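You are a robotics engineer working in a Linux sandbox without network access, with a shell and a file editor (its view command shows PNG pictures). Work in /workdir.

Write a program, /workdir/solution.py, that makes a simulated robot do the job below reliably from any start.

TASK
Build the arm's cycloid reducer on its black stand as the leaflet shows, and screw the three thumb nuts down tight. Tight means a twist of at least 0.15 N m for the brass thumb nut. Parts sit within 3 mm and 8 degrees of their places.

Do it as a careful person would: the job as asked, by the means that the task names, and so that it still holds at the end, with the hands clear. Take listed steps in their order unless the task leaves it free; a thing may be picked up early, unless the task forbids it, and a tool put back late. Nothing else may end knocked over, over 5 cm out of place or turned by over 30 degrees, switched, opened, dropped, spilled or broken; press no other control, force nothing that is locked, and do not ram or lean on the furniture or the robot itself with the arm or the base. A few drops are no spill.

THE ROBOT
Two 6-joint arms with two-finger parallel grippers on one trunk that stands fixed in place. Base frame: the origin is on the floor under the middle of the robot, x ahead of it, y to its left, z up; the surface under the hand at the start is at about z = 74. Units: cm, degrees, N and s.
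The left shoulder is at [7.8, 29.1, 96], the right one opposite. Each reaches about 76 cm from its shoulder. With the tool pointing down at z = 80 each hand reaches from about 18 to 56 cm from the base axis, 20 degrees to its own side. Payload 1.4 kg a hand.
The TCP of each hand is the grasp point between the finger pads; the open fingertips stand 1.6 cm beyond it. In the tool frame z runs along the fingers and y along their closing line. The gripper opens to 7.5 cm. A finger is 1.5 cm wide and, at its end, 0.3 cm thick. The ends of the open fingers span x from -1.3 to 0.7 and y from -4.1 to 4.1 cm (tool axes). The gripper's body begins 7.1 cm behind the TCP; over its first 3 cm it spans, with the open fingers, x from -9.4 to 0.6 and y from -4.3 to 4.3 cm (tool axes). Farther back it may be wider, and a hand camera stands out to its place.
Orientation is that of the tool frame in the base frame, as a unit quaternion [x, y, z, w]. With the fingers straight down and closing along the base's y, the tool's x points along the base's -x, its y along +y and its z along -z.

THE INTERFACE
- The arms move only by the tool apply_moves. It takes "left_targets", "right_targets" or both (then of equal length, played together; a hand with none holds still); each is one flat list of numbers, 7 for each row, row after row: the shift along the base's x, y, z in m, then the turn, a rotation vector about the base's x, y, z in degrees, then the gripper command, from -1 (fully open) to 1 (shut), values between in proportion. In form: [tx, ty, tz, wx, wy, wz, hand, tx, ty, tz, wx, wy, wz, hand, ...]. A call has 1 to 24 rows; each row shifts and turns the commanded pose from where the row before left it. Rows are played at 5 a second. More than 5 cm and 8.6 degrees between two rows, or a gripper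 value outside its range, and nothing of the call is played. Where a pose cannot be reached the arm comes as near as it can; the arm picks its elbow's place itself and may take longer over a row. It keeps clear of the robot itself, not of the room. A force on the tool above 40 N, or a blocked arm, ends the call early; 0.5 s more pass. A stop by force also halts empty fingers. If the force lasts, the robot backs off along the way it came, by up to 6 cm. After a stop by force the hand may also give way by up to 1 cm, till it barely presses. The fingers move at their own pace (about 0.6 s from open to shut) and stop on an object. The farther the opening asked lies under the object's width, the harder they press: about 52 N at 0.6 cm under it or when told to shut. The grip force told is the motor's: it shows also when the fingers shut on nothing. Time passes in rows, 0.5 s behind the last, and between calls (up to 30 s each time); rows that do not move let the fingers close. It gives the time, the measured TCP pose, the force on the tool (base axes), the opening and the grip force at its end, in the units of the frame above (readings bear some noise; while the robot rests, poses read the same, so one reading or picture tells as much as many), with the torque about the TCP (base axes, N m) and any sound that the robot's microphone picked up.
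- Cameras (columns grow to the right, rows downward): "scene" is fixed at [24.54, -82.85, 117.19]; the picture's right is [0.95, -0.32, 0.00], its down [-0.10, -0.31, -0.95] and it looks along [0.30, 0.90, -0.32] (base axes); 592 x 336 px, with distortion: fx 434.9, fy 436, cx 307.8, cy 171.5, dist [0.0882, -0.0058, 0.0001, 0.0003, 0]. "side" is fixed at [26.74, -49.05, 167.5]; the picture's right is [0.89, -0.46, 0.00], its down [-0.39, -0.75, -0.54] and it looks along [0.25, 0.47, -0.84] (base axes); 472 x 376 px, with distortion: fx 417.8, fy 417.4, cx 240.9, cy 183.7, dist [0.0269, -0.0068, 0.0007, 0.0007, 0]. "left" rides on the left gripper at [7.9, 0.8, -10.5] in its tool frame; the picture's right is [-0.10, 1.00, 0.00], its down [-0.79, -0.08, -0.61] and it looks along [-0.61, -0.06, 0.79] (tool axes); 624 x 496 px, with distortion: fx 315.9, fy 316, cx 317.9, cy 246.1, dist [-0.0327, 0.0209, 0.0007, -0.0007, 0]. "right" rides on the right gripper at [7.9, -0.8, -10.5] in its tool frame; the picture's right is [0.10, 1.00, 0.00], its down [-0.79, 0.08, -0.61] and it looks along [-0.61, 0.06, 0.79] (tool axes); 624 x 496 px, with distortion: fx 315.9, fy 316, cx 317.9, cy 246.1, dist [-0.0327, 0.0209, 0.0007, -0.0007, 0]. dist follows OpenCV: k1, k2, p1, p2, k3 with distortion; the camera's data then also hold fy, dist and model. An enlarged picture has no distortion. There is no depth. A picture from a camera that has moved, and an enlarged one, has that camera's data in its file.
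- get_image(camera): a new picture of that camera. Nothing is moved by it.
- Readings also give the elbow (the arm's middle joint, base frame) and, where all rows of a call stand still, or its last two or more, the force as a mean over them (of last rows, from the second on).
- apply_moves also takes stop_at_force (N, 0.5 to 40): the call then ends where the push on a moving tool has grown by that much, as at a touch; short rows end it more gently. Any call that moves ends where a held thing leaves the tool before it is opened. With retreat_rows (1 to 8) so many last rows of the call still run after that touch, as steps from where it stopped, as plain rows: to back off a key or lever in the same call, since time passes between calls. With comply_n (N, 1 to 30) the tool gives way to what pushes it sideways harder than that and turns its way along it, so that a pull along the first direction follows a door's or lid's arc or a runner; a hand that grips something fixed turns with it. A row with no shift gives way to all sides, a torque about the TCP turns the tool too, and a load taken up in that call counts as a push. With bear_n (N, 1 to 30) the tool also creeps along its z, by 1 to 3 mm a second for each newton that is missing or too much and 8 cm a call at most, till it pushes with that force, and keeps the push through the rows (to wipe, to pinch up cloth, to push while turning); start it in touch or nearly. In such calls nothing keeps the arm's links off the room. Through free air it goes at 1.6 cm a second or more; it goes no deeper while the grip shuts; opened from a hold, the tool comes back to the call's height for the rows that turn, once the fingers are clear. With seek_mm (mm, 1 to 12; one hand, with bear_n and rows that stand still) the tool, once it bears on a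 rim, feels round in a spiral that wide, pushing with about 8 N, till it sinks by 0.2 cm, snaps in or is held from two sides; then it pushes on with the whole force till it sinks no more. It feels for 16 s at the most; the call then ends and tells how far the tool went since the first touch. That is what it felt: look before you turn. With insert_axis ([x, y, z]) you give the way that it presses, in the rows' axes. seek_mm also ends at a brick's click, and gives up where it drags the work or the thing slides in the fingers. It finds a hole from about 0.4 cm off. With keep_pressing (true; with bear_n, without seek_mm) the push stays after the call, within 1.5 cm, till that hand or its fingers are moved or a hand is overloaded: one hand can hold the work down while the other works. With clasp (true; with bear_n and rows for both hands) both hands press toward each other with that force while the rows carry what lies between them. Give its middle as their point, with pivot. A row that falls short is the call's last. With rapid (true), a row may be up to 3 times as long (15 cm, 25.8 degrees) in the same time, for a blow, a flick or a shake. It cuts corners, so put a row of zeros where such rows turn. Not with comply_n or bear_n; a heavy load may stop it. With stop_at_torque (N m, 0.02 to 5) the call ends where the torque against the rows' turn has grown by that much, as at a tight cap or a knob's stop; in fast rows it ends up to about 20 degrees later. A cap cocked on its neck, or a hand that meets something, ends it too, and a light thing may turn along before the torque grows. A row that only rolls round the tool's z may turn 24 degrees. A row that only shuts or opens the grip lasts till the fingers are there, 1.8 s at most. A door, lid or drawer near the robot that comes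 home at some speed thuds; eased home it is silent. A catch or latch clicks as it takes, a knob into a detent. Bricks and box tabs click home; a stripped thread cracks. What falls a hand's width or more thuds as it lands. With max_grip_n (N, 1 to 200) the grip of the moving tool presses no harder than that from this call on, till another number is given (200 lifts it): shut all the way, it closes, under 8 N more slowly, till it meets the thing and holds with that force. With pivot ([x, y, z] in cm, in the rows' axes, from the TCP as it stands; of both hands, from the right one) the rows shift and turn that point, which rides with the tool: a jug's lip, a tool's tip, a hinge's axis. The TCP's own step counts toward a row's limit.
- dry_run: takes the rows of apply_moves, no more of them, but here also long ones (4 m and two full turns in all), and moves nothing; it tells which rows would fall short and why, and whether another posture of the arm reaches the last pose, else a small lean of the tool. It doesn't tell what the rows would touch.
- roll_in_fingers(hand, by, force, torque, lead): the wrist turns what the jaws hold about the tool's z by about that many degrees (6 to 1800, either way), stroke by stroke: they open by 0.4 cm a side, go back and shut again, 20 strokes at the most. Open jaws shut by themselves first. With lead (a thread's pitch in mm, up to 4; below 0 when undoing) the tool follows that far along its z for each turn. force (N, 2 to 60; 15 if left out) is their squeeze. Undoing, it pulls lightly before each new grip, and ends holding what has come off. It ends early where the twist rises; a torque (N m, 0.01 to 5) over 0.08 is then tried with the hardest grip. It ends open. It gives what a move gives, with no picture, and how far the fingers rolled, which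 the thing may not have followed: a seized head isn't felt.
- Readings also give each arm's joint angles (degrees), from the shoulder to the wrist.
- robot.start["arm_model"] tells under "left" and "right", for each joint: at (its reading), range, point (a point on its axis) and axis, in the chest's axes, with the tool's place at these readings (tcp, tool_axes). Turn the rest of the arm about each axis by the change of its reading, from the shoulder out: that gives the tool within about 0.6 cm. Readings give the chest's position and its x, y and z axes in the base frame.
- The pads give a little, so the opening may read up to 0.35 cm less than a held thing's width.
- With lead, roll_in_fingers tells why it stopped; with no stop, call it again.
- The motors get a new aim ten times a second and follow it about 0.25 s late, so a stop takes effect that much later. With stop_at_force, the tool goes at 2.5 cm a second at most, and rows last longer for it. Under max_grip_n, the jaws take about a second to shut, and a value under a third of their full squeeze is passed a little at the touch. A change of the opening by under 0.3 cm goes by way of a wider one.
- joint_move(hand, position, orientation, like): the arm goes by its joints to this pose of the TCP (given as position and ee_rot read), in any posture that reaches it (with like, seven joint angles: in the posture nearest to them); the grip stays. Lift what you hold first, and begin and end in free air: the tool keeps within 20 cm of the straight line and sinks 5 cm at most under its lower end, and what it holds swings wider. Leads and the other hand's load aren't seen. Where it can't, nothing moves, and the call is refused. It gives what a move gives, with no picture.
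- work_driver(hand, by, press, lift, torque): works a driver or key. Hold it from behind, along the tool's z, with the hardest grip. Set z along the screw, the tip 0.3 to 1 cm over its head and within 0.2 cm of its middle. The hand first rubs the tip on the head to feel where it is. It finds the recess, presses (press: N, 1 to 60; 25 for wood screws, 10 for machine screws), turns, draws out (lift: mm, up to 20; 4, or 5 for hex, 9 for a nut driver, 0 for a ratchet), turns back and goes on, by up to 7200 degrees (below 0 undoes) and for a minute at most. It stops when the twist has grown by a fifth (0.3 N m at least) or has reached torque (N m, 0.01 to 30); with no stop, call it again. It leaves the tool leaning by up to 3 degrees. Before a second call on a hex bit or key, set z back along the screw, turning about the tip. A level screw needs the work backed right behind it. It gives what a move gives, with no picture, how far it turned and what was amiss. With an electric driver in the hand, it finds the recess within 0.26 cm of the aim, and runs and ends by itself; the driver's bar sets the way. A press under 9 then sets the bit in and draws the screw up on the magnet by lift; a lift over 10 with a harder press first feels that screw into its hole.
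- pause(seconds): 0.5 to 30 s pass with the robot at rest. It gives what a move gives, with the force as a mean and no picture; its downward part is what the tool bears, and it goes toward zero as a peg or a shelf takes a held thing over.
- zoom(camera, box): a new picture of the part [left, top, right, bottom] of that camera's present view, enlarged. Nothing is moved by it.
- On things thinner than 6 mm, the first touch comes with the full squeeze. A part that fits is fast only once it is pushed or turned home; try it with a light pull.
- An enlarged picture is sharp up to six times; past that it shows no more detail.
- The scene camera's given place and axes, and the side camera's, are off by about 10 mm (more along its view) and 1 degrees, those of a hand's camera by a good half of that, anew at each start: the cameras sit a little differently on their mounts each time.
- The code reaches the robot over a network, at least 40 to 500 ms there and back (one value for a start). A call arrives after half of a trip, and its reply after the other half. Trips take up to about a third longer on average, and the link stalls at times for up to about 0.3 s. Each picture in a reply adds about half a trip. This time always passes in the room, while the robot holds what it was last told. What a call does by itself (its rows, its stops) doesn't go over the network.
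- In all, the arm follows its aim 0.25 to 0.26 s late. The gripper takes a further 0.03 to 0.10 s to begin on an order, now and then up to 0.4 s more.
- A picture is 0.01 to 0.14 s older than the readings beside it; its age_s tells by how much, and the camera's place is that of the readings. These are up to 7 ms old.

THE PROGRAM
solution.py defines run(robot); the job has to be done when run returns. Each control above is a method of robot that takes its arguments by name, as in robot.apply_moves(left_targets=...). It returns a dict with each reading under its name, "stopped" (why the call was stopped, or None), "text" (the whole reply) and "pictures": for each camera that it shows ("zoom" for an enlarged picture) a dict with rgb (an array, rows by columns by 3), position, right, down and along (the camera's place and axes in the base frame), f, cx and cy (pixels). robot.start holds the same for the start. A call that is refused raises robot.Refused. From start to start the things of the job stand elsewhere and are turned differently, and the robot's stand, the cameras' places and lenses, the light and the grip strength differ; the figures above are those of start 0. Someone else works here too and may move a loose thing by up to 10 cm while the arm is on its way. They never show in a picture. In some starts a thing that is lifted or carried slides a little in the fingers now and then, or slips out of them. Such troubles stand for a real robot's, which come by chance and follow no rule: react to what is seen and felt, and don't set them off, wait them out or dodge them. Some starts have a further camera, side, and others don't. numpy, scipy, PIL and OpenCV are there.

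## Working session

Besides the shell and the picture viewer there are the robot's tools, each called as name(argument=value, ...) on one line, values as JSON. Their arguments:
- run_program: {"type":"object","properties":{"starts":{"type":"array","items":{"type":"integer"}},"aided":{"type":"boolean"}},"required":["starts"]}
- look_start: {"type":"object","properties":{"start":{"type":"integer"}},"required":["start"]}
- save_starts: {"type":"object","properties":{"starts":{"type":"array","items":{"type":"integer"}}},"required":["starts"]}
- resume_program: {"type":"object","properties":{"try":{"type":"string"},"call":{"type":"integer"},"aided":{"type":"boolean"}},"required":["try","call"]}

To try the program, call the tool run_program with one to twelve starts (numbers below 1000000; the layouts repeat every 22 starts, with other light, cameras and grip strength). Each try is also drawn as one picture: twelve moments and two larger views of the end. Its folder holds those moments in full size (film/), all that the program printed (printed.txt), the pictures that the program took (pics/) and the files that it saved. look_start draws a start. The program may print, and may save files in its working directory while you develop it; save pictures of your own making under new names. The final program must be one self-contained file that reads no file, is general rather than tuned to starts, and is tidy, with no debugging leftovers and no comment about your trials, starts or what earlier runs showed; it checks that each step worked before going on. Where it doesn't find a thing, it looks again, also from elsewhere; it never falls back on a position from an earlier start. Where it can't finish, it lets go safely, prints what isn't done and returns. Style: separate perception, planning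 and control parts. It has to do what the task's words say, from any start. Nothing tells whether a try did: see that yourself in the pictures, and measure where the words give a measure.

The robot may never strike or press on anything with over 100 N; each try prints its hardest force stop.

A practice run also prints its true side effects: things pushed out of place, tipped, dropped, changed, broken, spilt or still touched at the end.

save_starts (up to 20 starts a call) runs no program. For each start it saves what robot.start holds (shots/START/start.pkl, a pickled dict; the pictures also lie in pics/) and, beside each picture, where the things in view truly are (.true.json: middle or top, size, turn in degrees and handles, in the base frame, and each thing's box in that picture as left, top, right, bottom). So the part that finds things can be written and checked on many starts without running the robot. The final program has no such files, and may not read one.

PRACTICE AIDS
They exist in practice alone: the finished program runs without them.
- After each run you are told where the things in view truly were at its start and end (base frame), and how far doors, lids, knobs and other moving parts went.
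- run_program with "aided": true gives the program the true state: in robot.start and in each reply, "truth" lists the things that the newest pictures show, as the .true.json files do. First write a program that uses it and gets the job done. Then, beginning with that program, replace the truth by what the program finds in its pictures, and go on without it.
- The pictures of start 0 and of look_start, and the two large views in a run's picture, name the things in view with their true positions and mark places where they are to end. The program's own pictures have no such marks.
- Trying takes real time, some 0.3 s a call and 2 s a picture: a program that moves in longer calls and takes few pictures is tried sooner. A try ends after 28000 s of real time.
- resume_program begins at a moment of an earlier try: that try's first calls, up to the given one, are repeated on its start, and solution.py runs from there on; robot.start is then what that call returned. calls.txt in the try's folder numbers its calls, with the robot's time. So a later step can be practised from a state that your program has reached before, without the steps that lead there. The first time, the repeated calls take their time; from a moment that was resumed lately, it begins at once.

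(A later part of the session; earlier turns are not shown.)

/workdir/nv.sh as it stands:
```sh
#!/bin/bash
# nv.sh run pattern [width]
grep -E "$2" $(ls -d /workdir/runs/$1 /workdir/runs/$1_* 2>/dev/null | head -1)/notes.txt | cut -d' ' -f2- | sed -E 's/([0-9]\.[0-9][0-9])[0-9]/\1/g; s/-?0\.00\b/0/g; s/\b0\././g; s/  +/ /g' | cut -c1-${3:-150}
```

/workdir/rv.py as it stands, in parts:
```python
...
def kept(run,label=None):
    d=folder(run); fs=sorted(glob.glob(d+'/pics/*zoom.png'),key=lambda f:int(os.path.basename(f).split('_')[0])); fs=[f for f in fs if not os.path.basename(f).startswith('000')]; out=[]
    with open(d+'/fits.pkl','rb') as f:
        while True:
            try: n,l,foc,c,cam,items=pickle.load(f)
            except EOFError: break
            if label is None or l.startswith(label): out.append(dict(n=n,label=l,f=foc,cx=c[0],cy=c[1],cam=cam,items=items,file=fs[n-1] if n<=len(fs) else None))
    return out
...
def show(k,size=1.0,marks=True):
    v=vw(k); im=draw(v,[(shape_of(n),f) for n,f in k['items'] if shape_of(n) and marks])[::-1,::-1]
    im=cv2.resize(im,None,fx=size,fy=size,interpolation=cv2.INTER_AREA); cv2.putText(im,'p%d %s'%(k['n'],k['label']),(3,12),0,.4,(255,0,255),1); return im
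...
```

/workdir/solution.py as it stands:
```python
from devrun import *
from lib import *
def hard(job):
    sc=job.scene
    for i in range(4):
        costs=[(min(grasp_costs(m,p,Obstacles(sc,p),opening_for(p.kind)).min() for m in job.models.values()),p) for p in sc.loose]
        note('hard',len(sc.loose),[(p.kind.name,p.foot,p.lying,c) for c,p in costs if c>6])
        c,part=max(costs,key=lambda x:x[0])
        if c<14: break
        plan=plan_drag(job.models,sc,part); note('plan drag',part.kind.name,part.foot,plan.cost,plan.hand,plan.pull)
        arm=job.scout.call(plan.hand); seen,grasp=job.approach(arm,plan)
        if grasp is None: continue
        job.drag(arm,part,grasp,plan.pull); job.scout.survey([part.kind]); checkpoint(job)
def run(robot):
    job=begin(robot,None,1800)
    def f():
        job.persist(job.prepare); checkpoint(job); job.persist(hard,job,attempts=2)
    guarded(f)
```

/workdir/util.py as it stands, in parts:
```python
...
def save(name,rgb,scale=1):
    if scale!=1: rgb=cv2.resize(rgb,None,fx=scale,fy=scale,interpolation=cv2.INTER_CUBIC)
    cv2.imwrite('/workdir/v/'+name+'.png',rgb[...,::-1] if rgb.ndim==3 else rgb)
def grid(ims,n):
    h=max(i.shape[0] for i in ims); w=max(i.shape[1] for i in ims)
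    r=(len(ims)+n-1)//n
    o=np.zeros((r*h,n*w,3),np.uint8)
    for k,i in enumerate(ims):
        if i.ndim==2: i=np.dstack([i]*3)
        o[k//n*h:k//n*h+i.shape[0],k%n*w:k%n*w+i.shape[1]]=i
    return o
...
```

run_program(starts=[8,14,9,18,21,10])

```text
start 8: the program crashed; ended at 0 s after 0 calls; force stops 0; side effects: none; picture: runs/018_start8/film.png
truly, at the start (base frame, cm): eccentric cam middle [29.7, 16.8, 74.5], turned -62.0 degrees; small red bearing middle [44.4, 8.1, 74.5], turned -8.0 degrees; lobed disc middle [45.0, 15.9, 74.5], turned 50.0 degrees; bronze roller middle [48.9, -45.7, 74.9], turned 92.0 degrees; bronze roller middle [47.1, -19.7, 74.6], turned 11.0 degrees; bronze roller middle [56.5, -22.5, 74.9], turned 19.0 degrees; bronze roller middle [57.3, -40.0, 74.9], turned 147.0 degrees; bronze roller middle [39.8, -39.5, 74.9], turned 41.0 degrees; bronze roller middle [44.4, -23.5, 75.9], turned 156.0 degrees; bronze roller middle [27.4, -30.2, 74.9], turned -71.0 degrees; bronze roller middle [39.2, -34.9, 74.9], turned -24.0 degrees; output flange middle [74.7, -7.5, 76.1], turned 140.0 degrees; large black bearing middle [54.2, 11.6, 74.5], turned 129.0 degrees; reducer cover middle [70.9, 7.9, 75.0], turned 92.0 degrees; white spacer middle [33.9, -31.2, 74.9], turned 141.0 degrees; white spacer middle [31.5, -18.6, 74.9], turned 35.0 degrees
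truly, at the end (base frame, cm): eccentric cam middle [29.7, 16.8, 74.5], turned -62.0 degrees; small red bearing middle [44.4, 8.1, 74.5], turned -8.0 degrees; lobed disc middle [45.0, 15.9, 74.5], turned 50.0 degrees; bronze roller middle [48.9, -45.7, 74.9], turned 92.0 degrees; bronze roller middle [47.1, -19.7, 74.6], turned 11.0 degrees; bronze roller middle [56.5, -22.5, 74.9], turned 19.0 degrees; bronze roller middle [57.3, -40.0, 74.9], turned 147.0 degrees; bronze roller middle [39.8, -39.5, 74.9], turned 41.0 degrees; bronze roller middle [44.4, -23.5, 75.9], turned 156.0 degrees; bronze roller middle [27.4, -30.2, 74.9], turned -71.0 degrees; bronze roller middle [39.2, -34.9, 74.9], turned -24.0 degrees; output flange middle [74.7, -7.5, 76.1], turned 140.0 degrees; large black bearing middle [54.2, 11.6, 74.5], turned 129.0 degrees; reducer cover middle [70.9, 7.9, 75.0], turned 92.0 degrees; white spacer middle [33.9, -31.2, 74.9], turned 141.0 degrees; white spacer middle [31.5, -18.6, 74.9], turned 35.0 degrees
Traceback (most recent call last):
  File "solution.py", line 1, in <module>
    from devrun import *
ModuleNotFoundError: No module named 'devrun'

start 14: the program crashed; ended at 0 s after 0 calls; force stops 0; side effects: none; picture: runs/018_start14/film.png
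truly, at the start (base frame, cm): eccentric cam middle [51.0, 29.9, 74.5], turned 0.0 degrees; small red bearing middle [50.4, 20.9, 74.5], turned 170.0 degrees; lobed disc middle [34.6, 5.5, 74.5], turned -4.0 degrees; bronze roller middle [59.0, -31.2, 74.9], turned 83.0 degrees; bronze roller middle [49.5, -38.6, 74.9], turned -128.0 degrees; bronze roller middle [37.6, -12.9, 74.9], turned 67.0 degrees; bronze roller middle [48.4, 5.5, 74.6], turned -90.0 degrees; bronze roller middle [46.8, -8.7, 74.9], turned -157.0 degrees; bronze roller middle [50.5, -31.8, 74.9], turned 36.0 degrees; bronze roller middle [60.2, -14.3, 74.9], turned -47.0 degrees; bronze roller middle [46.6, 2.2, 74.9], turned 19.0 degrees; output flange middle [72.2, 32.3, 76.1], turned -4.0 degrees; large black bearing middle [43.7, 38.1, 74.5], turned -110.0 degrees; reducer cover middle [75.6, 17.0, 75.0], turned 59.0 degrees; white spacer middle [59.4, -35.9, 74.9], turned -5.0 degrees; white spacer middle [36.2, -23.3, 74.9], turned 171.0 degrees
truly, at the end (base frame, cm): eccentric cam middle [51.0, 29.9, 74.5], turned 0.0 degrees; small red bearing middle [50.4, 20.9, 74.5], turned 170.0 degrees; lobed disc middle [34.6, 5.5, 74.5], turned -4.0 degrees; bronze roller middle [59.0, -31.2, 74.9], turned 83.0 degrees; bronze roller middle [49.5, -38.6, 74.9], turned -128.0 degrees; bronze roller middle [37.6, -12.9, 74.9], turned 67.0 degrees; bronze roller middle [48.4, 5.5, 74.6], turned -90.0 degrees; bronze roller middle [46.8, -8.7, 74.9], turned -157.0 degrees; bronze roller middle [50.5, -31.8, 74.9], turned 36.0 degrees; bronze roller middle [60.2, -14.3, 74.9], turned -47.0 degrees; bronze roller middle [46.6, 2.2, 74.9], turned 19.0 degrees; output flange middle [72.2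, 32.3, 76.1], turned -4.0 degrees; large black bearing middle [43.7, 38.1, 74.5], turned -110.0 degrees; reducer cover middle [75.6, 17.0, 75.0], turned 59.0 degrees; white spacer middle [59.4, -35.9, 74.9], turned -5.0 degrees; white spacer middle [36.2, -23.3, 74.9], turned 171.0 degrees
Traceback (most recent call last):
  File "solution.py", line 1, in <module>
    from devrun import *
ModuleNotFoundError: No module named 'devrun'

start 9: the program crashed; ended at 0 s after 0 calls; force stops 0; side effects: none; picture: runs/018_start9/film.png
truly, at the start (base frame, cm): eccentric cam middle [43.0, 30.7, 74.5], turned 96.0 degrees; small red bearing middle [31.5, 16.8, 74.5], turned 120.0 degrees; lobed disc middle [72.1, 0.2, 74.5], turned 80.0 degrees; bronze roller middle [46.2, -32.8, 75.9], turned -58.0 degrees; bronze roller middle [50.0, -40.7, 74.9], turned 51.0 degrees; bronze roller middle [36.2, -31.2, 74.9], turned 141.0 degrees; bronze roller middle [42.0, -10.6, 74.9], turned -87.0 degrees; bronze roller middle [53.9, 2.2, 74.9], turned 50.0 degrees; bronze roller middle [70.7, -16.7, 74.9], turned 114.0 degrees; bronze roller middle [37.1, -37.0, 74.9], turned -102.0 degrees; bronze roller middle [60.0, -30.6, 74.9], turned -125.0 degrees; output flange middle [47.6, 9.9, 76.1], turned 72.0 degrees; large black bearing middle [36.9, -7.0, 74.5], turned 114.0 degrees; reducer cover middle [65.9, 16.4, 75.0], turned -177.0 degrees; white spacer middle [73.9, -12.4, 74.9], turned 147.0 degrees; white spacer middle [36.2, -12.5, 74.9], turned 26.0 degrees
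truly, at the end (base frame, cm): eccentric cam middle [43.0, 30.7, 74.5], turned 96.0 degrees; small red bearing middle [31.5, 16.8, 74.5], turned 120.0 degrees; lobed disc middle [72.1, 0.2, 74.5], turned 80.0 degrees; bronze roller middle [46.2, -32.8, 75.9], turned -58.0 degrees; bronze roller middle [50.0, -40.7, 74.9], turned 51.0 degrees; bronze roller middle [36.2, -31.2, 74.9], turned 141.0 degrees; bronze roller middle [42.0, -10.6, 74.9], turned -87.0 degrees; bronze roller middle [53.9, 2.2, 74.9], turned 50.0 degrees; bronze roller middle [70.7, -16.7, 74.9], turned 114.0 degrees; bronze roller middle [37.1, -37.0, 74.9], turned -102.0 degrees; bronze roller middle [60.0, -30.6, 74.9], turned -125.0 degrees; output flange middle [47.6, 9.9, 76.1], turned 72.0 degrees; large black bearing middle [36.9, -7.0, 74.5], turned 114.0 degrees; reducer cover middle [65.9, 16.4, 75.0], turned -177.0 degrees; white spacer middle [73.9, -12.4, 74.9], turned 147.0 degrees; white spacer middle [36.2, -12.5, 74.9], turned 26.0 degrees
Traceback (most recent call last):
  File "solution.py", line 1, in <module>
    from devrun import *
ModuleNotFoundError: No module named 'devrun'

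start 18: the program crashed; ended at 0 s after 0 calls; force stops 0; side effects: none; picture: runs/018_start18/film.png
truly, at the start (base frame, cm): eccentric cam middle [44.8, 27.4, 74.5], turned 162.0 degrees; small red bearing middle [28.4, 7.2, 74.5], turned 130.0 degrees; lobed disc middle [70.2, -11.0, 74.5], turned 135.0 degrees; bronze roller middle [39.6, -29.0, 74.9], turned 71.0 degrees; bronze roller middle [68.4, -21.0, 74.9], turned 126.0 degrees; bronze roller middle [37.3, -33.5, 74.9], turned -88.0 degrees; bronze roller middle [55.9, -32.3, 74.9], turned -100.0 degrees; bronze roller middle [59.8, -15.7, 74.9], turned 54.0 degrees; bronze roller middle [45.3, -28.1, 75.9], turned -34.0 degrees; bronze roller middle [62.5, -36.8, 74.9], turned -69.0 degrees; bronze roller middle [59.2, -35.4, 74.9], turned 22.0 degrees; output flange middle [32.7, 29.1, 76.1], turned -115.0 degrees; large black bearing middle [50.5, 19.2, 74.5], turned -80.0 degrees; reducer cover middle [66.4, 16.2, 75.0], turned 120.0 degrees; white spacer middle [38.7, -3.1, 74.9], turned -91.0 degrees; white spacer middle [56.2, -18.1, 74.9], turned 73.0 degrees
truly, at the end (base frame, cm): eccentric cam middle [44.8, 27.4, 74.5], turned 162.0 degrees; small red bearing middle [28.4, 7.2, 74.5], turned 130.0 degrees; lobed disc middle [70.2, -11.0, 74.5], turned 135.0 degrees; bronze roller middle [39.6, -29.0, 74.9], turned 71.0 degrees; bronze roller middle [68.4, -21.0, 74.9], turned 126.0 degrees; bronze roller middle [37.3, -33.5, 74.9], turned -88.0 degrees; bronze roller middle [55.9, -32.3, 74.9], turned -100.0 degrees; bronze roller middle [59.8, -15.7, 74.9], turned 54.0 degrees; bronze roller middle [45.3, -28.1, 75.9], turned -34.0 degrees; bronze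 roller middle [62.5, -36.8, 74.9], turned -69.0 degrees; bronze roller middle [59.2, -35.4, 74.9], turned 22.0 degrees; output flange middle [32.7, 29.1, 76.1], turned -115.0 degrees; large black bearing middle [50.5, 19.2, 74.5], turned -80.0 degrees; reducer cover middle [66.4, 16.2, 75.0], turned 120.0 degrees; white spacer middle [38.7, -3.1, 74.9], turned -91.0 degrees; white spacer middle [56.2, -18.1, 74.9], turned 73.0 degrees
Traceback (most recent call last):
  File "solution.py", line 1, in <module>
    from devrun import *
ModuleNotFoundError: No module named 'devrun'

start 21: the program crashed; ended at 0 s after 0 calls; force stops 0; side effects: none; picture: runs/018_start21/film.png
truly, at the start (base frame, cm): eccentric cam middle [42.5, 2.8, 74.5], turned 163.0 degrees; small red bearing middle [67.9, 6.8, 74.5], turned -19.0 degrees; lobed disc middle [40.5, 28.3, 74.5], turned -82.0 degrees; bronze roller middle [42.3, 9.0, 74.9], turned 10.0 degrees; bronze roller middle [48.4, 12.0, 74.9], turned 116.0 degrees; bronze roller middle [66.1, -10.0, 74.9], turned 37.0 degrees; bronze roller middle [40.1, -12.7, 74.9], turned 132.0 degrees; bronze roller middle [69.3, -0.7, 74.9], turned -144.0 degrees; bronze roller middle [48.1, 16.1, 74.9], turned 140.0 degrees; bronze roller middle [54.4, -37.8, 74.9], turned 136.0 degrees; bronze roller middle [63.9, 6.6, 74.9], turned -89.0 degrees; output flange middle [51.1, 21.7, 76.1], turned -167.0 degrees; large black bearing middle [31.2, 8.5, 74.5], turned 86.0 degrees; reducer cover middle [68.9, 28.2, 75.0], turned 49.0 degrees; white spacer middle [61.2, -12.6, 74.9], turned 82.0 degrees; white spacer middle [69.2, -24.9, 74.9], turned -11.0 degrees
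truly, at the end (base frame, cm): eccentric cam middle [42.5, 2.8, 74.5], turned 163.0 degrees; small red bearing middle [67.9, 6.8, 74.5], turned -19.0 degrees; lobed disc middle [40.5, 28.3, 74.5], turned -82.0 degrees; bronze roller middle [42.3, 9.0, 74.9], turned 10.0 degrees; bronze roller middle [48.4, 12.0, 74.9], turned 116.0 degrees; bronze roller middle [66.1, -10.0, 74.9], turned 37.0 degrees; bronze roller middle [40.1, -12.7, 74.9], turned 132.0 degrees; bronze roller middle [69.3, -0.7, 74.9], turned -144.0 degrees; bronze roller middle [48.1, 16.1, 74.9], turned 140.0 degrees; bronze roller middle [54.4, -37.8, 74.9], turned 136.0 degrees; bronze roller middle [63.9, 6.6, 74.9], turned -89.0 degrees; output flange middle [51.1, 21.7, 76.1], turned -167.0 degrees; large black bearing middle [31.2, 8.5, 74.5], turned 86.0 degrees; reducer cover middle [68.9, 28.2, 75.0], turned 49.0 degrees; white spacer middle [61.2, -12.6, 74.9], turned 82.0 degrees; white spacer middle [69.2, -24.9, 74.9], turned -11.0 degrees
Traceback (most recent call last):
  File "solution.py", line 1, in <module>
    from devrun import *
ModuleNotFoundError: No module named 'devrun'

start 10: the program crashed; ended at 0 s after 0 calls; force stops 0; side effects: none; picture: runs/018_start10/film.png
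truly, at the start (base frame, cm): eccentric cam middle [67.1, 2.0, 74.5], turned 131.0 degrees; small red bearing middle [59.1, 9.7, 74.5], turned -108.0 degrees; lobed disc middle [27.8, 2.8, 74.5], turned -122.0 degrees; bronze roller middle [53.3, -20.7, 74.9], turned 16.0 degrees; bronze roller middle [61.5, -9.9, 74.9], turned 26.0 degrees; bronze roller middle [57.5, -21.3, 74.9], turned -36.0 degrees; bronze roller middle [67.5, -11.0, 74.9], turned 112.0 degrees; bronze roller middle [44.5, -32.7, 74.9], turned -103.0 degrees; bronze roller middle [36.7, 16.8, 74.9], turned 61.0 degrees; bronze roller middle [32.3, -4.8, 74.9], turned -69.0 degrees; bronze roller middle [41.5, -27.0, 74.9], turned -116.0 degrees; output flange middle [68.4, 8.3, 76.1], turned 13.0 degrees; large black bearing middle [46.7, 38.7, 74.5], turned -118.0 degrees; reducer cover middle [70.1, 22.0, 75.0], turned -102.0 degrees; white spacer middle [35.7, 11.6, 74.9], turned 108.0 degrees; white spacer middle [70.6, -23.6, 74.9], turned -24.0 degrees
truly, at the end (base frame, cm): eccentric cam middle [67.1, 2.0, 74.5], turned 131.0 degrees; small red bearing middle [59.1, 9.7, 74.5], turned -108.0 degrees; lobed disc middle [27.8, 2.8, 74.5], turned -122.0 degrees; bronze roller middle [53.3, -20.7, 74.9], turned 16.0 degrees; bronze roller middle [61.5, -9.9, 74.9], turned 26.0 degrees; bronze roller middle [57.5, -21.3, 74.9], turned -36.0 degrees; bronze roller middle [67.5, -11.0, 74.9], turned 112.0 degrees; bronze roller middle [44.5, -32.7, 74.9], turned -103.0 degrees; bronze roller middle [36.7, 16.8, 74.9], turned 61.0 degrees; bronze roller middle [32.3, -4.8, 74.9], turned -69.0 degrees; bronze roller middle [41.5, -27.0, 74.9], turned -116.0 degrees; output flange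 middle [68.4, 8.3, 76.1], turned 13.0 degrees; large black bearing middle [46.7, 38.7, 74.5], turned -118.0 degrees; reducer cover middle [70.1, 22.0, 75.0], turned -102.0 degrees; white spacer middle [35.7, 11.6, 74.9], turned 108.0 degrees; white spacer middle [70.6, -23.6, 74.9], turned -24.0 degrees
Traceback (most recent call last):
  File "solution.py", line 1, in <module>
    from devrun import *
ModuleNotFoundError: No module named 'devrun'
```

```bash
cd /workdir && sed -i "1i import sys; sys.path.insert(0,'/workdir')" solution.py && cp solution.py sol_hard.py && printf "import sys; sys.path.insert(0,'/workdir')\nfrom devrun import *\ndef run(robot): whole(robot,limit=4600)\n" > sol_whole.py && cd /tmp && python -c "import runpy; print(runpy.run_path('/workdir/solution.py')['run'])"
```

```text
<function run at 0x7f0a02f942c0>
```

run_program(starts=[8,14,9,21])

```text
start 8: the program ran to its end; ended at 208 s after 86 calls; force stops 0; side effects: none; picture: runs/019_start8/film.png
truly, at the start (base frame, cm): eccentric cam middle [29.7, 16.8, 74.5], turned -62.0 degrees; small red bearing middle [44.4, 8.1, 74.5], turned -8.0 degrees; lobed disc middle [45.0, 15.9, 74.5], turned 50.0 degrees; bronze roller middle [48.9, -45.7, 74.9], turned 92.0 degrees; bronze roller middle [47.1, -19.7, 74.6], turned 11.0 degrees; bronze roller middle [56.5, -22.5, 74.9], turned 19.0 degrees; bronze roller middle [57.3, -40.0, 74.9], turned 147.0 degrees; bronze roller middle [39.8, -39.5, 74.9], turned 41.0 degrees; bronze roller middle [44.4, -23.5, 75.9], turned 156.0 degrees; bronze roller middle [27.4, -30.2, 74.9], turned -71.0 degrees; bronze roller middle [39.2, -34.9, 74.9], turned -24.0 degrees; output flange middle [74.7, -7.5,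 76.1], turned 140.0 degrees; large black bearing middle [54.2, 11.6, 74.5], turned 129.0 degrees; reducer cover middle [70.9, 7.9, 75.0], turned 92.0 degrees; white spacer middle [33.9, -31.2, 74.9], turned 141.0 degrees; white spacer middle [31.5, -18.6, 74.9], turned 35.0 degrees
truly, at the end (base frame, cm): eccentric cam middle [29.7, 16.8, 74.5], turned -62.0 degrees; small red bearing middle [44.4, 8.1, 74.5], turned -8.0 degrees; lobed disc middle [45.0, 15.9, 74.5], turned 50.0 degrees; bronze roller middle [48.9, -45.7, 74.9], turned 92.0 degrees; bronze roller middle [47.1, -19.7, 74.6], turned 11.0 degrees; bronze roller middle [56.5, -22.5, 74.9], turned 19.0 degrees; bronze roller middle [57.3, -40.0, 74.9], turned 147.0 degrees; bronze roller middle [39.8, -39.5, 74.9], turned 41.0 degrees; bronze roller middle [44.4, -23.5, 75.9], turned 156.0 degrees; bronze roller middle [27.4, -30.2, 74.9], turned -71.0 degrees; bronze roller middle [39.2, -34.9, 74.9], turned -24.0 degrees; output flange middle [74.7, -7.5, 76.1], turned 140.0 degrees; large black bearing middle [54.2, 11.6, 74.5], turned 129.0 degrees; reducer cover middle [70.9, 7.9, 75.0], turned 92.0 degrees; white spacer middle [33.9, -31.2, 74.9], turned 141.0 degrees; white spacer middle [31.5, -18.6, 74.9], turned 35.0 degrees
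Setback: the brass thumb nut is not where it was

start 14: the program ran to its end; ended at 218 s after 93 calls; force stops 0; side effects: none; picture: runs/019_start14/film.png
truly, at the start (base frame, cm): eccentric cam middle [51.0, 29.9, 74.5], turned 0.0 degrees; small red bearing middle [50.4, 20.9, 74.5], turned 170.0 degrees; lobed disc middle [34.6, 5.5, 74.5], turned -4.0 degrees; bronze roller middle [59.0, -31.2, 74.9], turned 83.0 degrees; bronze roller middle [49.5, -38.6, 74.9], turned -128.0 degrees; bronze roller middle [37.6, -12.9, 74.9], turned 67.0 degrees; bronze roller middle [48.4, 5.5, 74.6], turned -90.0 degrees; bronze roller middle [46.8, -8.7, 74.9], turned -157.0 degrees; bronze roller middle [50.5, -31.8, 74.9], turned 36.0 degrees; bronze roller middle [60.2, -14.3, 74.9], turned -47.0 degrees; bronze roller middle [46.6, 2.2, 74.9], turned 19.0 degrees; output flange middle [72.2, 32.3, 76.1], turned -4.0 degrees; large black bearing middle [43.7, 38.1, 74.5], turned -110.0 degrees; reducer cover middle [75.6, 17.0, 75.0], turned 59.0 degrees; white spacer middle [59.4, -35.9, 74.9], turned -5.0 degrees; white spacer middle [36.2, -23.3, 74.9], turned 171.0 degrees
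truly, at the end (base frame, cm): eccentric cam middle [51.0, 29.9, 74.5], turned 0.0 degrees; small red bearing middle [50.4, 20.9, 74.5], turned 170.0 degrees; lobed disc middle [34.6, 5.5, 74.5], turned -4.0 degrees; bronze roller middle [59.0, -31.2, 74.9], turned 83.0 degrees; bronze roller middle [49.5, -38.6, 74.9], turned -128.0 degrees; bronze roller middle [37.6, -12.9, 74.9], turned 67.0 degrees; bronze roller middle [48.4, 5.5, 74.6], turned -90.0 degrees; bronze roller middle [46.8, -8.7, 74.9], turned -157.0 degrees; bronze roller middle [50.5, -31.8, 74.9], turned 36.0 degrees; bronze roller middle [60.2, -14.3, 74.9], turned -47.0 degrees; bronze roller middle [46.6, 2.2, 74.9], turned 19.0 degrees; output flange middle [72.2, 32.3, 76.1], turned -4.0 degrees; large black bearing middle [43.7, 38.1, 74.5], turned -110.0 degrees; reducer cover middle [75.6, 17.0, 75.0], turned 59.0 degrees; white spacer middle [59.4, -35.9, 74.9], turned -5.0 degrees; white spacer middle [36.2, -23.3, 74.9], turned 171.0 degrees
Setback: the white spacer is not where it was
Setback: the brass thumb nut is not where it was
EXC Setback('it does not work after several attempts')

start 9: the program ran to its end; ended at 409 s after 154 calls; force stops 0; side effects: none; picture: runs/019_start9/film.png
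truly, at the start (base frame, cm): eccentric cam middle [43.0, 30.7, 74.5], turned 96.0 degrees; small red bearing middle [31.5, 16.8, 74.5], turned 120.0 degrees; lobed disc middle [72.1, 0.2, 74.5], turned 80.0 degrees; bronze roller middle [46.2, -32.8, 75.9], turned -58.0 degrees; bronze roller middle [50.0, -40.7, 74.9], turned 51.0 degrees; bronze roller middle [36.2, -31.2, 74.9], turned 141.0 degrees; bronze roller middle [42.0, -10.6, 74.9], turned -87.0 degrees; bronze roller middle [53.9, 2.2, 74.9], turned 50.0 degrees; bronze roller middle [70.7, -16.7, 74.9], turned 114.0 degrees; bronze roller middle [37.1, -37.0, 74.9], turned -102.0 degrees; bronze roller middle [60.0, -30.6, 74.9], turned -125.0 degrees; output flange middle [47.6, 9.9, 76.1], turned 72.0 degrees; large black bearing middle [36.9, -7.0, 74.5], turned 114.0 degrees; reducer cover middle [65.9, 16.4, 75.0], turned -177.0 degrees; white spacer middle [73.9, -12.4, 74.9], turned 147.0 degrees; white spacer middle [36.2, -12.5, 74.9], turned 26.0 degrees
truly, at the end (base frame, cm): eccentric cam middle [43.0, 30.7, 74.5], turned 96.0 degrees; small red bearing middle [31.5, 16.8, 74.5], turned 120.0 degrees; lobed disc middle [71.5, 0.5, 74.5], turned 79.0 degrees; bronze roller middle [46.2, -32.8, 75.9], turned -58.0 degrees; bronze roller middle [50.0, -40.7, 74.9], turned 51.0 degrees; bronze roller middle [36.2, -31.2, 74.9], turned 141.0 degrees; bronze roller middle [42.0, -10.6, 74.9], turned -87.0 degrees; bronze roller middle [53.9, 2.2, 74.9], turned 50.0 degrees; bronze roller middle [70.7, -16.7, 74.9], turned 114.0 degrees; bronze roller middle [37.1, -37.0, 74.9], turned -102.0 degrees; bronze roller middle [60.0, -30.6, 74.9], turned -125.0 degrees; output flange middle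 [47.6, 9.9, 76.1], turned 72.0 degrees; large black bearing middle [36.9, -7.0, 74.5], turned 114.0 degrees; reducer cover middle [65.9, 16.4, 75.0], turned -177.0 degrees; white spacer middle [73.9, -12.4, 74.9], turned 147.0 degrees; white spacer middle [36.2, -12.5, 74.9], turned 26.0 degrees

start 21: the program ran to its end; ended at 426 s after 168 calls; force stops 0; side effects: none; picture: runs/019_start21/film.png
truly, at the start (base frame, cm): eccentric cam middle [42.5, 2.8, 74.5], turned 163.0 degrees; small red bearing middle [67.9, 6.8, 74.5], turned -19.0 degrees; lobed disc middle [40.5, 28.3, 74.5], turned -82.0 degrees; bronze roller middle [42.3, 9.0, 74.9], turned 10.0 degrees; bronze roller middle [48.4, 12.0, 74.9], turned 116.0 degrees; bronze roller middle [66.1, -10.0, 74.9], turned 37.0 degrees; bronze roller middle [40.1, -12.7, 74.9], turned 132.0 degrees; bronze roller middle [69.3, -0.7, 74.9], turned -144.0 degrees; bronze roller middle [48.1, 16.1, 74.9], turned 140.0 degrees; bronze roller middle [54.4, -37.8, 74.9], turned 136.0 degrees; bronze roller middle [63.9, 6.6, 74.9], turned -89.0 degrees; output flange middle [51.1, 21.7, 76.1], turned -167.0 degrees; large black bearing middle [31.2, 8.5, 74.5], turned 86.0 degrees; reducer cover middle [68.9, 28.2, 75.0], turned 49.0 degrees; white spacer middle [61.2, -12.6, 74.9], turned 82.0 degrees; white spacer middle [69.2, -24.9, 74.9], turned -11.0 degrees
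truly, at the end (base frame, cm): eccentric cam middle [42.5, 2.8, 74.5], turned 163.0 degrees; small red bearing middle [67.9, 6.8, 74.5], turned -19.0 degrees; lobed disc middle [40.5, 28.3, 74.5], turned -82.0 degrees; bronze roller middle [42.3, 9.0, 74.9], turned 10.0 degrees; bronze roller middle [48.4, 12.0, 74.9], turned 116.0 degrees; bronze roller middle [66.1, -10.0, 74.9], turned 37.0 degrees; bronze roller middle [40.1, -12.7, 74.9], turned 132.0 degrees; bronze roller middle [69.3, -0.7, 74.9], turned -144.0 degrees; bronze roller middle [48.1, 16.1, 74.9], turned 140.0 degrees; bronze roller middle [54.4, -37.8, 74.9], turned 136.0 degrees; bronze roller middle [63.9, 6.6, 74.9], turned -89.0 degrees; output flange middle [51.1, 21.7, 76.1], turned -167.0 degrees; large black bearing middle [31.2, 8.5, 74.5], turned 86.0 degrees; reducer cover middle [68.9, 28.2, 75.0], turned 49.0 degrees; white spacer middle [61.2, -12.6, 74.9], turned 82.0 degrees; white spacer middle [69.2, -24.9, 74.9], turned -11.0 degrees
```

```bash
cd /workdir; for s in 8 14 9 21; do echo "== $s"; ./nv.sh 019_start$s 'hard|plan drag|inspect|pick|press|SETBACK' 230 | head -13; done; cat > t38.py <<'E'
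from rv import *
ims=[]
for run in sys.argv[1:]:
    ks=[k for k in kept(run) if k['label'] in('inspect','dragged')][:4]
    ims+=[show(k,.5) for k in ks]
save('a',grid(ims,4))
E
python t38.py 019_start9 019_start21 019_start14 019_start8
```

```text
== 8
p38 t176 hard 20 [[output flange (74.33 -8.03 74) False 11.56] [brass thumb nut (64.95 -7.75 74) False 44.94]]
p38 t176 plan drag brass thumb nut (64.95 -7.75 74) 14.17 right (3.47 -7.20 0)
p39 t205 inspect brass thumb nut 0 0 (63.73 -7.73 74.88) (-.72 -.13)
p39 t205 SETBACK the brass thumb nut is not where it was
p39 t207 hard 19 [[output flange (74.33 -8.03 74) False 11.56]]
== 14
p41 t178 hard 21 [[brass thumb nut (70.97 3.59 74) False 86.62] [white spacer (76.47 5.94 74) True inf]]
p41 t178 plan drag white spacer (76.47 5.94 74) 18.23 left (-6.25 4.98 0)
p42 t194 inspect white spacer .07 135 (77.02 6.34 74.26) (-28.19 49.87)
p42 t194 SETBACK the white spacer is not where it was
p42 t197 hard 20 [[brass thumb nut (70.97 3.59 74) False 86.62]]
p42 t197 plan drag brass thumb nut (70.97 3.59 74) 21.60 left (0 8 0)
p43 t218 inspect brass thumb nut .03 189 (69.99 4.06 75.19) (-.53 -.53)
p43 t218 SETBACK the brass thumb nut is not where it was
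 job.persist(job.prepare); checkpoint(job); job.persist(hard,job,attempts=2)
== 9
p42 t185 hard 20 [[lobed disc (72.62 1.26 74) False 64.40] [white spacer (74.21 -11.75 74) False 11.25]]
p42 t185 plan drag lobed disc (72.62 1.26 74) 1.53 left (-3.12 2.49 0)
p43 t213 inspect lobed disc .77 604 (72.20 .92 73.76) (.15 -.55)
p43 t213 pick lobed disc left moved (-.95 .12 0) 0 joints (-24.74 76.90 -40.29 -7.49 -.80 25.75)
p43 t220 press 2 miss (-.05 .15 -.03) F (-5.8 3.1 4.5) lag (.12 2.20 -.83 1.24 -.33 -.03)
p43 t223 press 2.50 miss (-.20 -.67 0) F (5.6 -5.1 -.5) lag (.72 .33 .85 2.31 .15 .02)
p45 t239 hard 20 [[lobed disc (72.49 1.09 74) False 62.72] [white spacer (74.21 -11.75 74) False 11.25]]
p45 t239 plan drag lobed disc (72.49 1.09 74) 1.52 left (-3.12 2.49 0)
p46 t269 inspect lobed disc .76 604 (72.23 1.02 73.79) (.14 -.58)
p46 t269 pick lobed disc left moved (-.77 .35 0) 0 joints (-24.91 76.74 -39.93 -7.68 -.79 25.74)
p46 t275 press 2 miss (-.10 -.24 -.07) F (-2.4 1.3 3) lag (-.14 1.80 -.17 1.08 -.17 -.22)
p46 t277 press 2.50 miss (-.15 -.58 -.04) F (5.9 -3.9 -.5) lag (.64 .23 1.27 1.67 .12 -.12)
p48 t294 hard 20 [[lobed disc (72.39 1.16 74) False 61.21] [white spacer (74.21 -11.75 74) False 11.25]]
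== 21
p46 t205 hard 20 [[brass thumb nut (75.17 5.4 74) False 80.31] [small red bearing (69.12 7.18 74) False 22.76] [bronze roller (70.87 -.32 74) False 15.89] [bronze roller (65.39 7.14 74) False 39.00]]
p46 t205 plan drag brass thumb nut (75.17 5.4 74) 2.51 left (-1.73 3.60 0)
p47 t229 inspect brass thumb nut .54 192 (75.19 5.30 73.98) (-.15 -.04)
p47 t229 pick brass thumb nut left moved (0 -.06 0) 0 joints (-19.43 84.79 -51.04 -6.07 -15.38 46.64)
p47 t234 press 2 miss (.13 .09 -.14) F (-6.9 2.1 3.4) lag (.14 1.22 .90 .71 -.03 -.43)
p47 t236 press 2.50 miss (-.39 -.78 -.32) F (7.5 -4.1 -.1) lag (.87 .24 .72 2.00 .17 -.67)
p50 t259 hard 20 [[brass thumb nut (75.36 5.46 74) False 89.63] [bronze roller (70.93 -.38 74) False 13.89] [bronze roller (65.36 7.13 74) False 39.44] [small red bearing (69.31 7.34 74) False 15.80]]
p50 t259 plan drag brass thumb nut (75.36 5.46 74) 2.79 left (-1.73 3.60 0)
p51 t283 inspect brass thumb nut .53 192 (75.32 5.41 74.01) (-.25 -.10)
p51 t283 pick brass thumb nut left moved (-.02 -.07 0) 0 joints (-19.34 85.56 -52.66 -5.22 -15.38 46.64)
p51 t288 press 2 miss (.01 -.02 -.10) F (-.1 1.1 3.7) lag (-.15 1.70 -.01 1.19 .35 -.41)
p51 t291 press 2.50 miss (-.26 -.79 -.44) F (7.1 -4.7 -.2) lag (.87 -.28 1.91 1.03 .05 -.47)
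p54 t314 hard 20 [[brass thumb nut (75.41 5.56 74) False 91.32] [small red bearing (69.42 7.15 74) False 12.56] [bronze roller (65.36 7.13 74) False 39.44] [bronze roller (70.91 -.36 74) False 14.62]]
```

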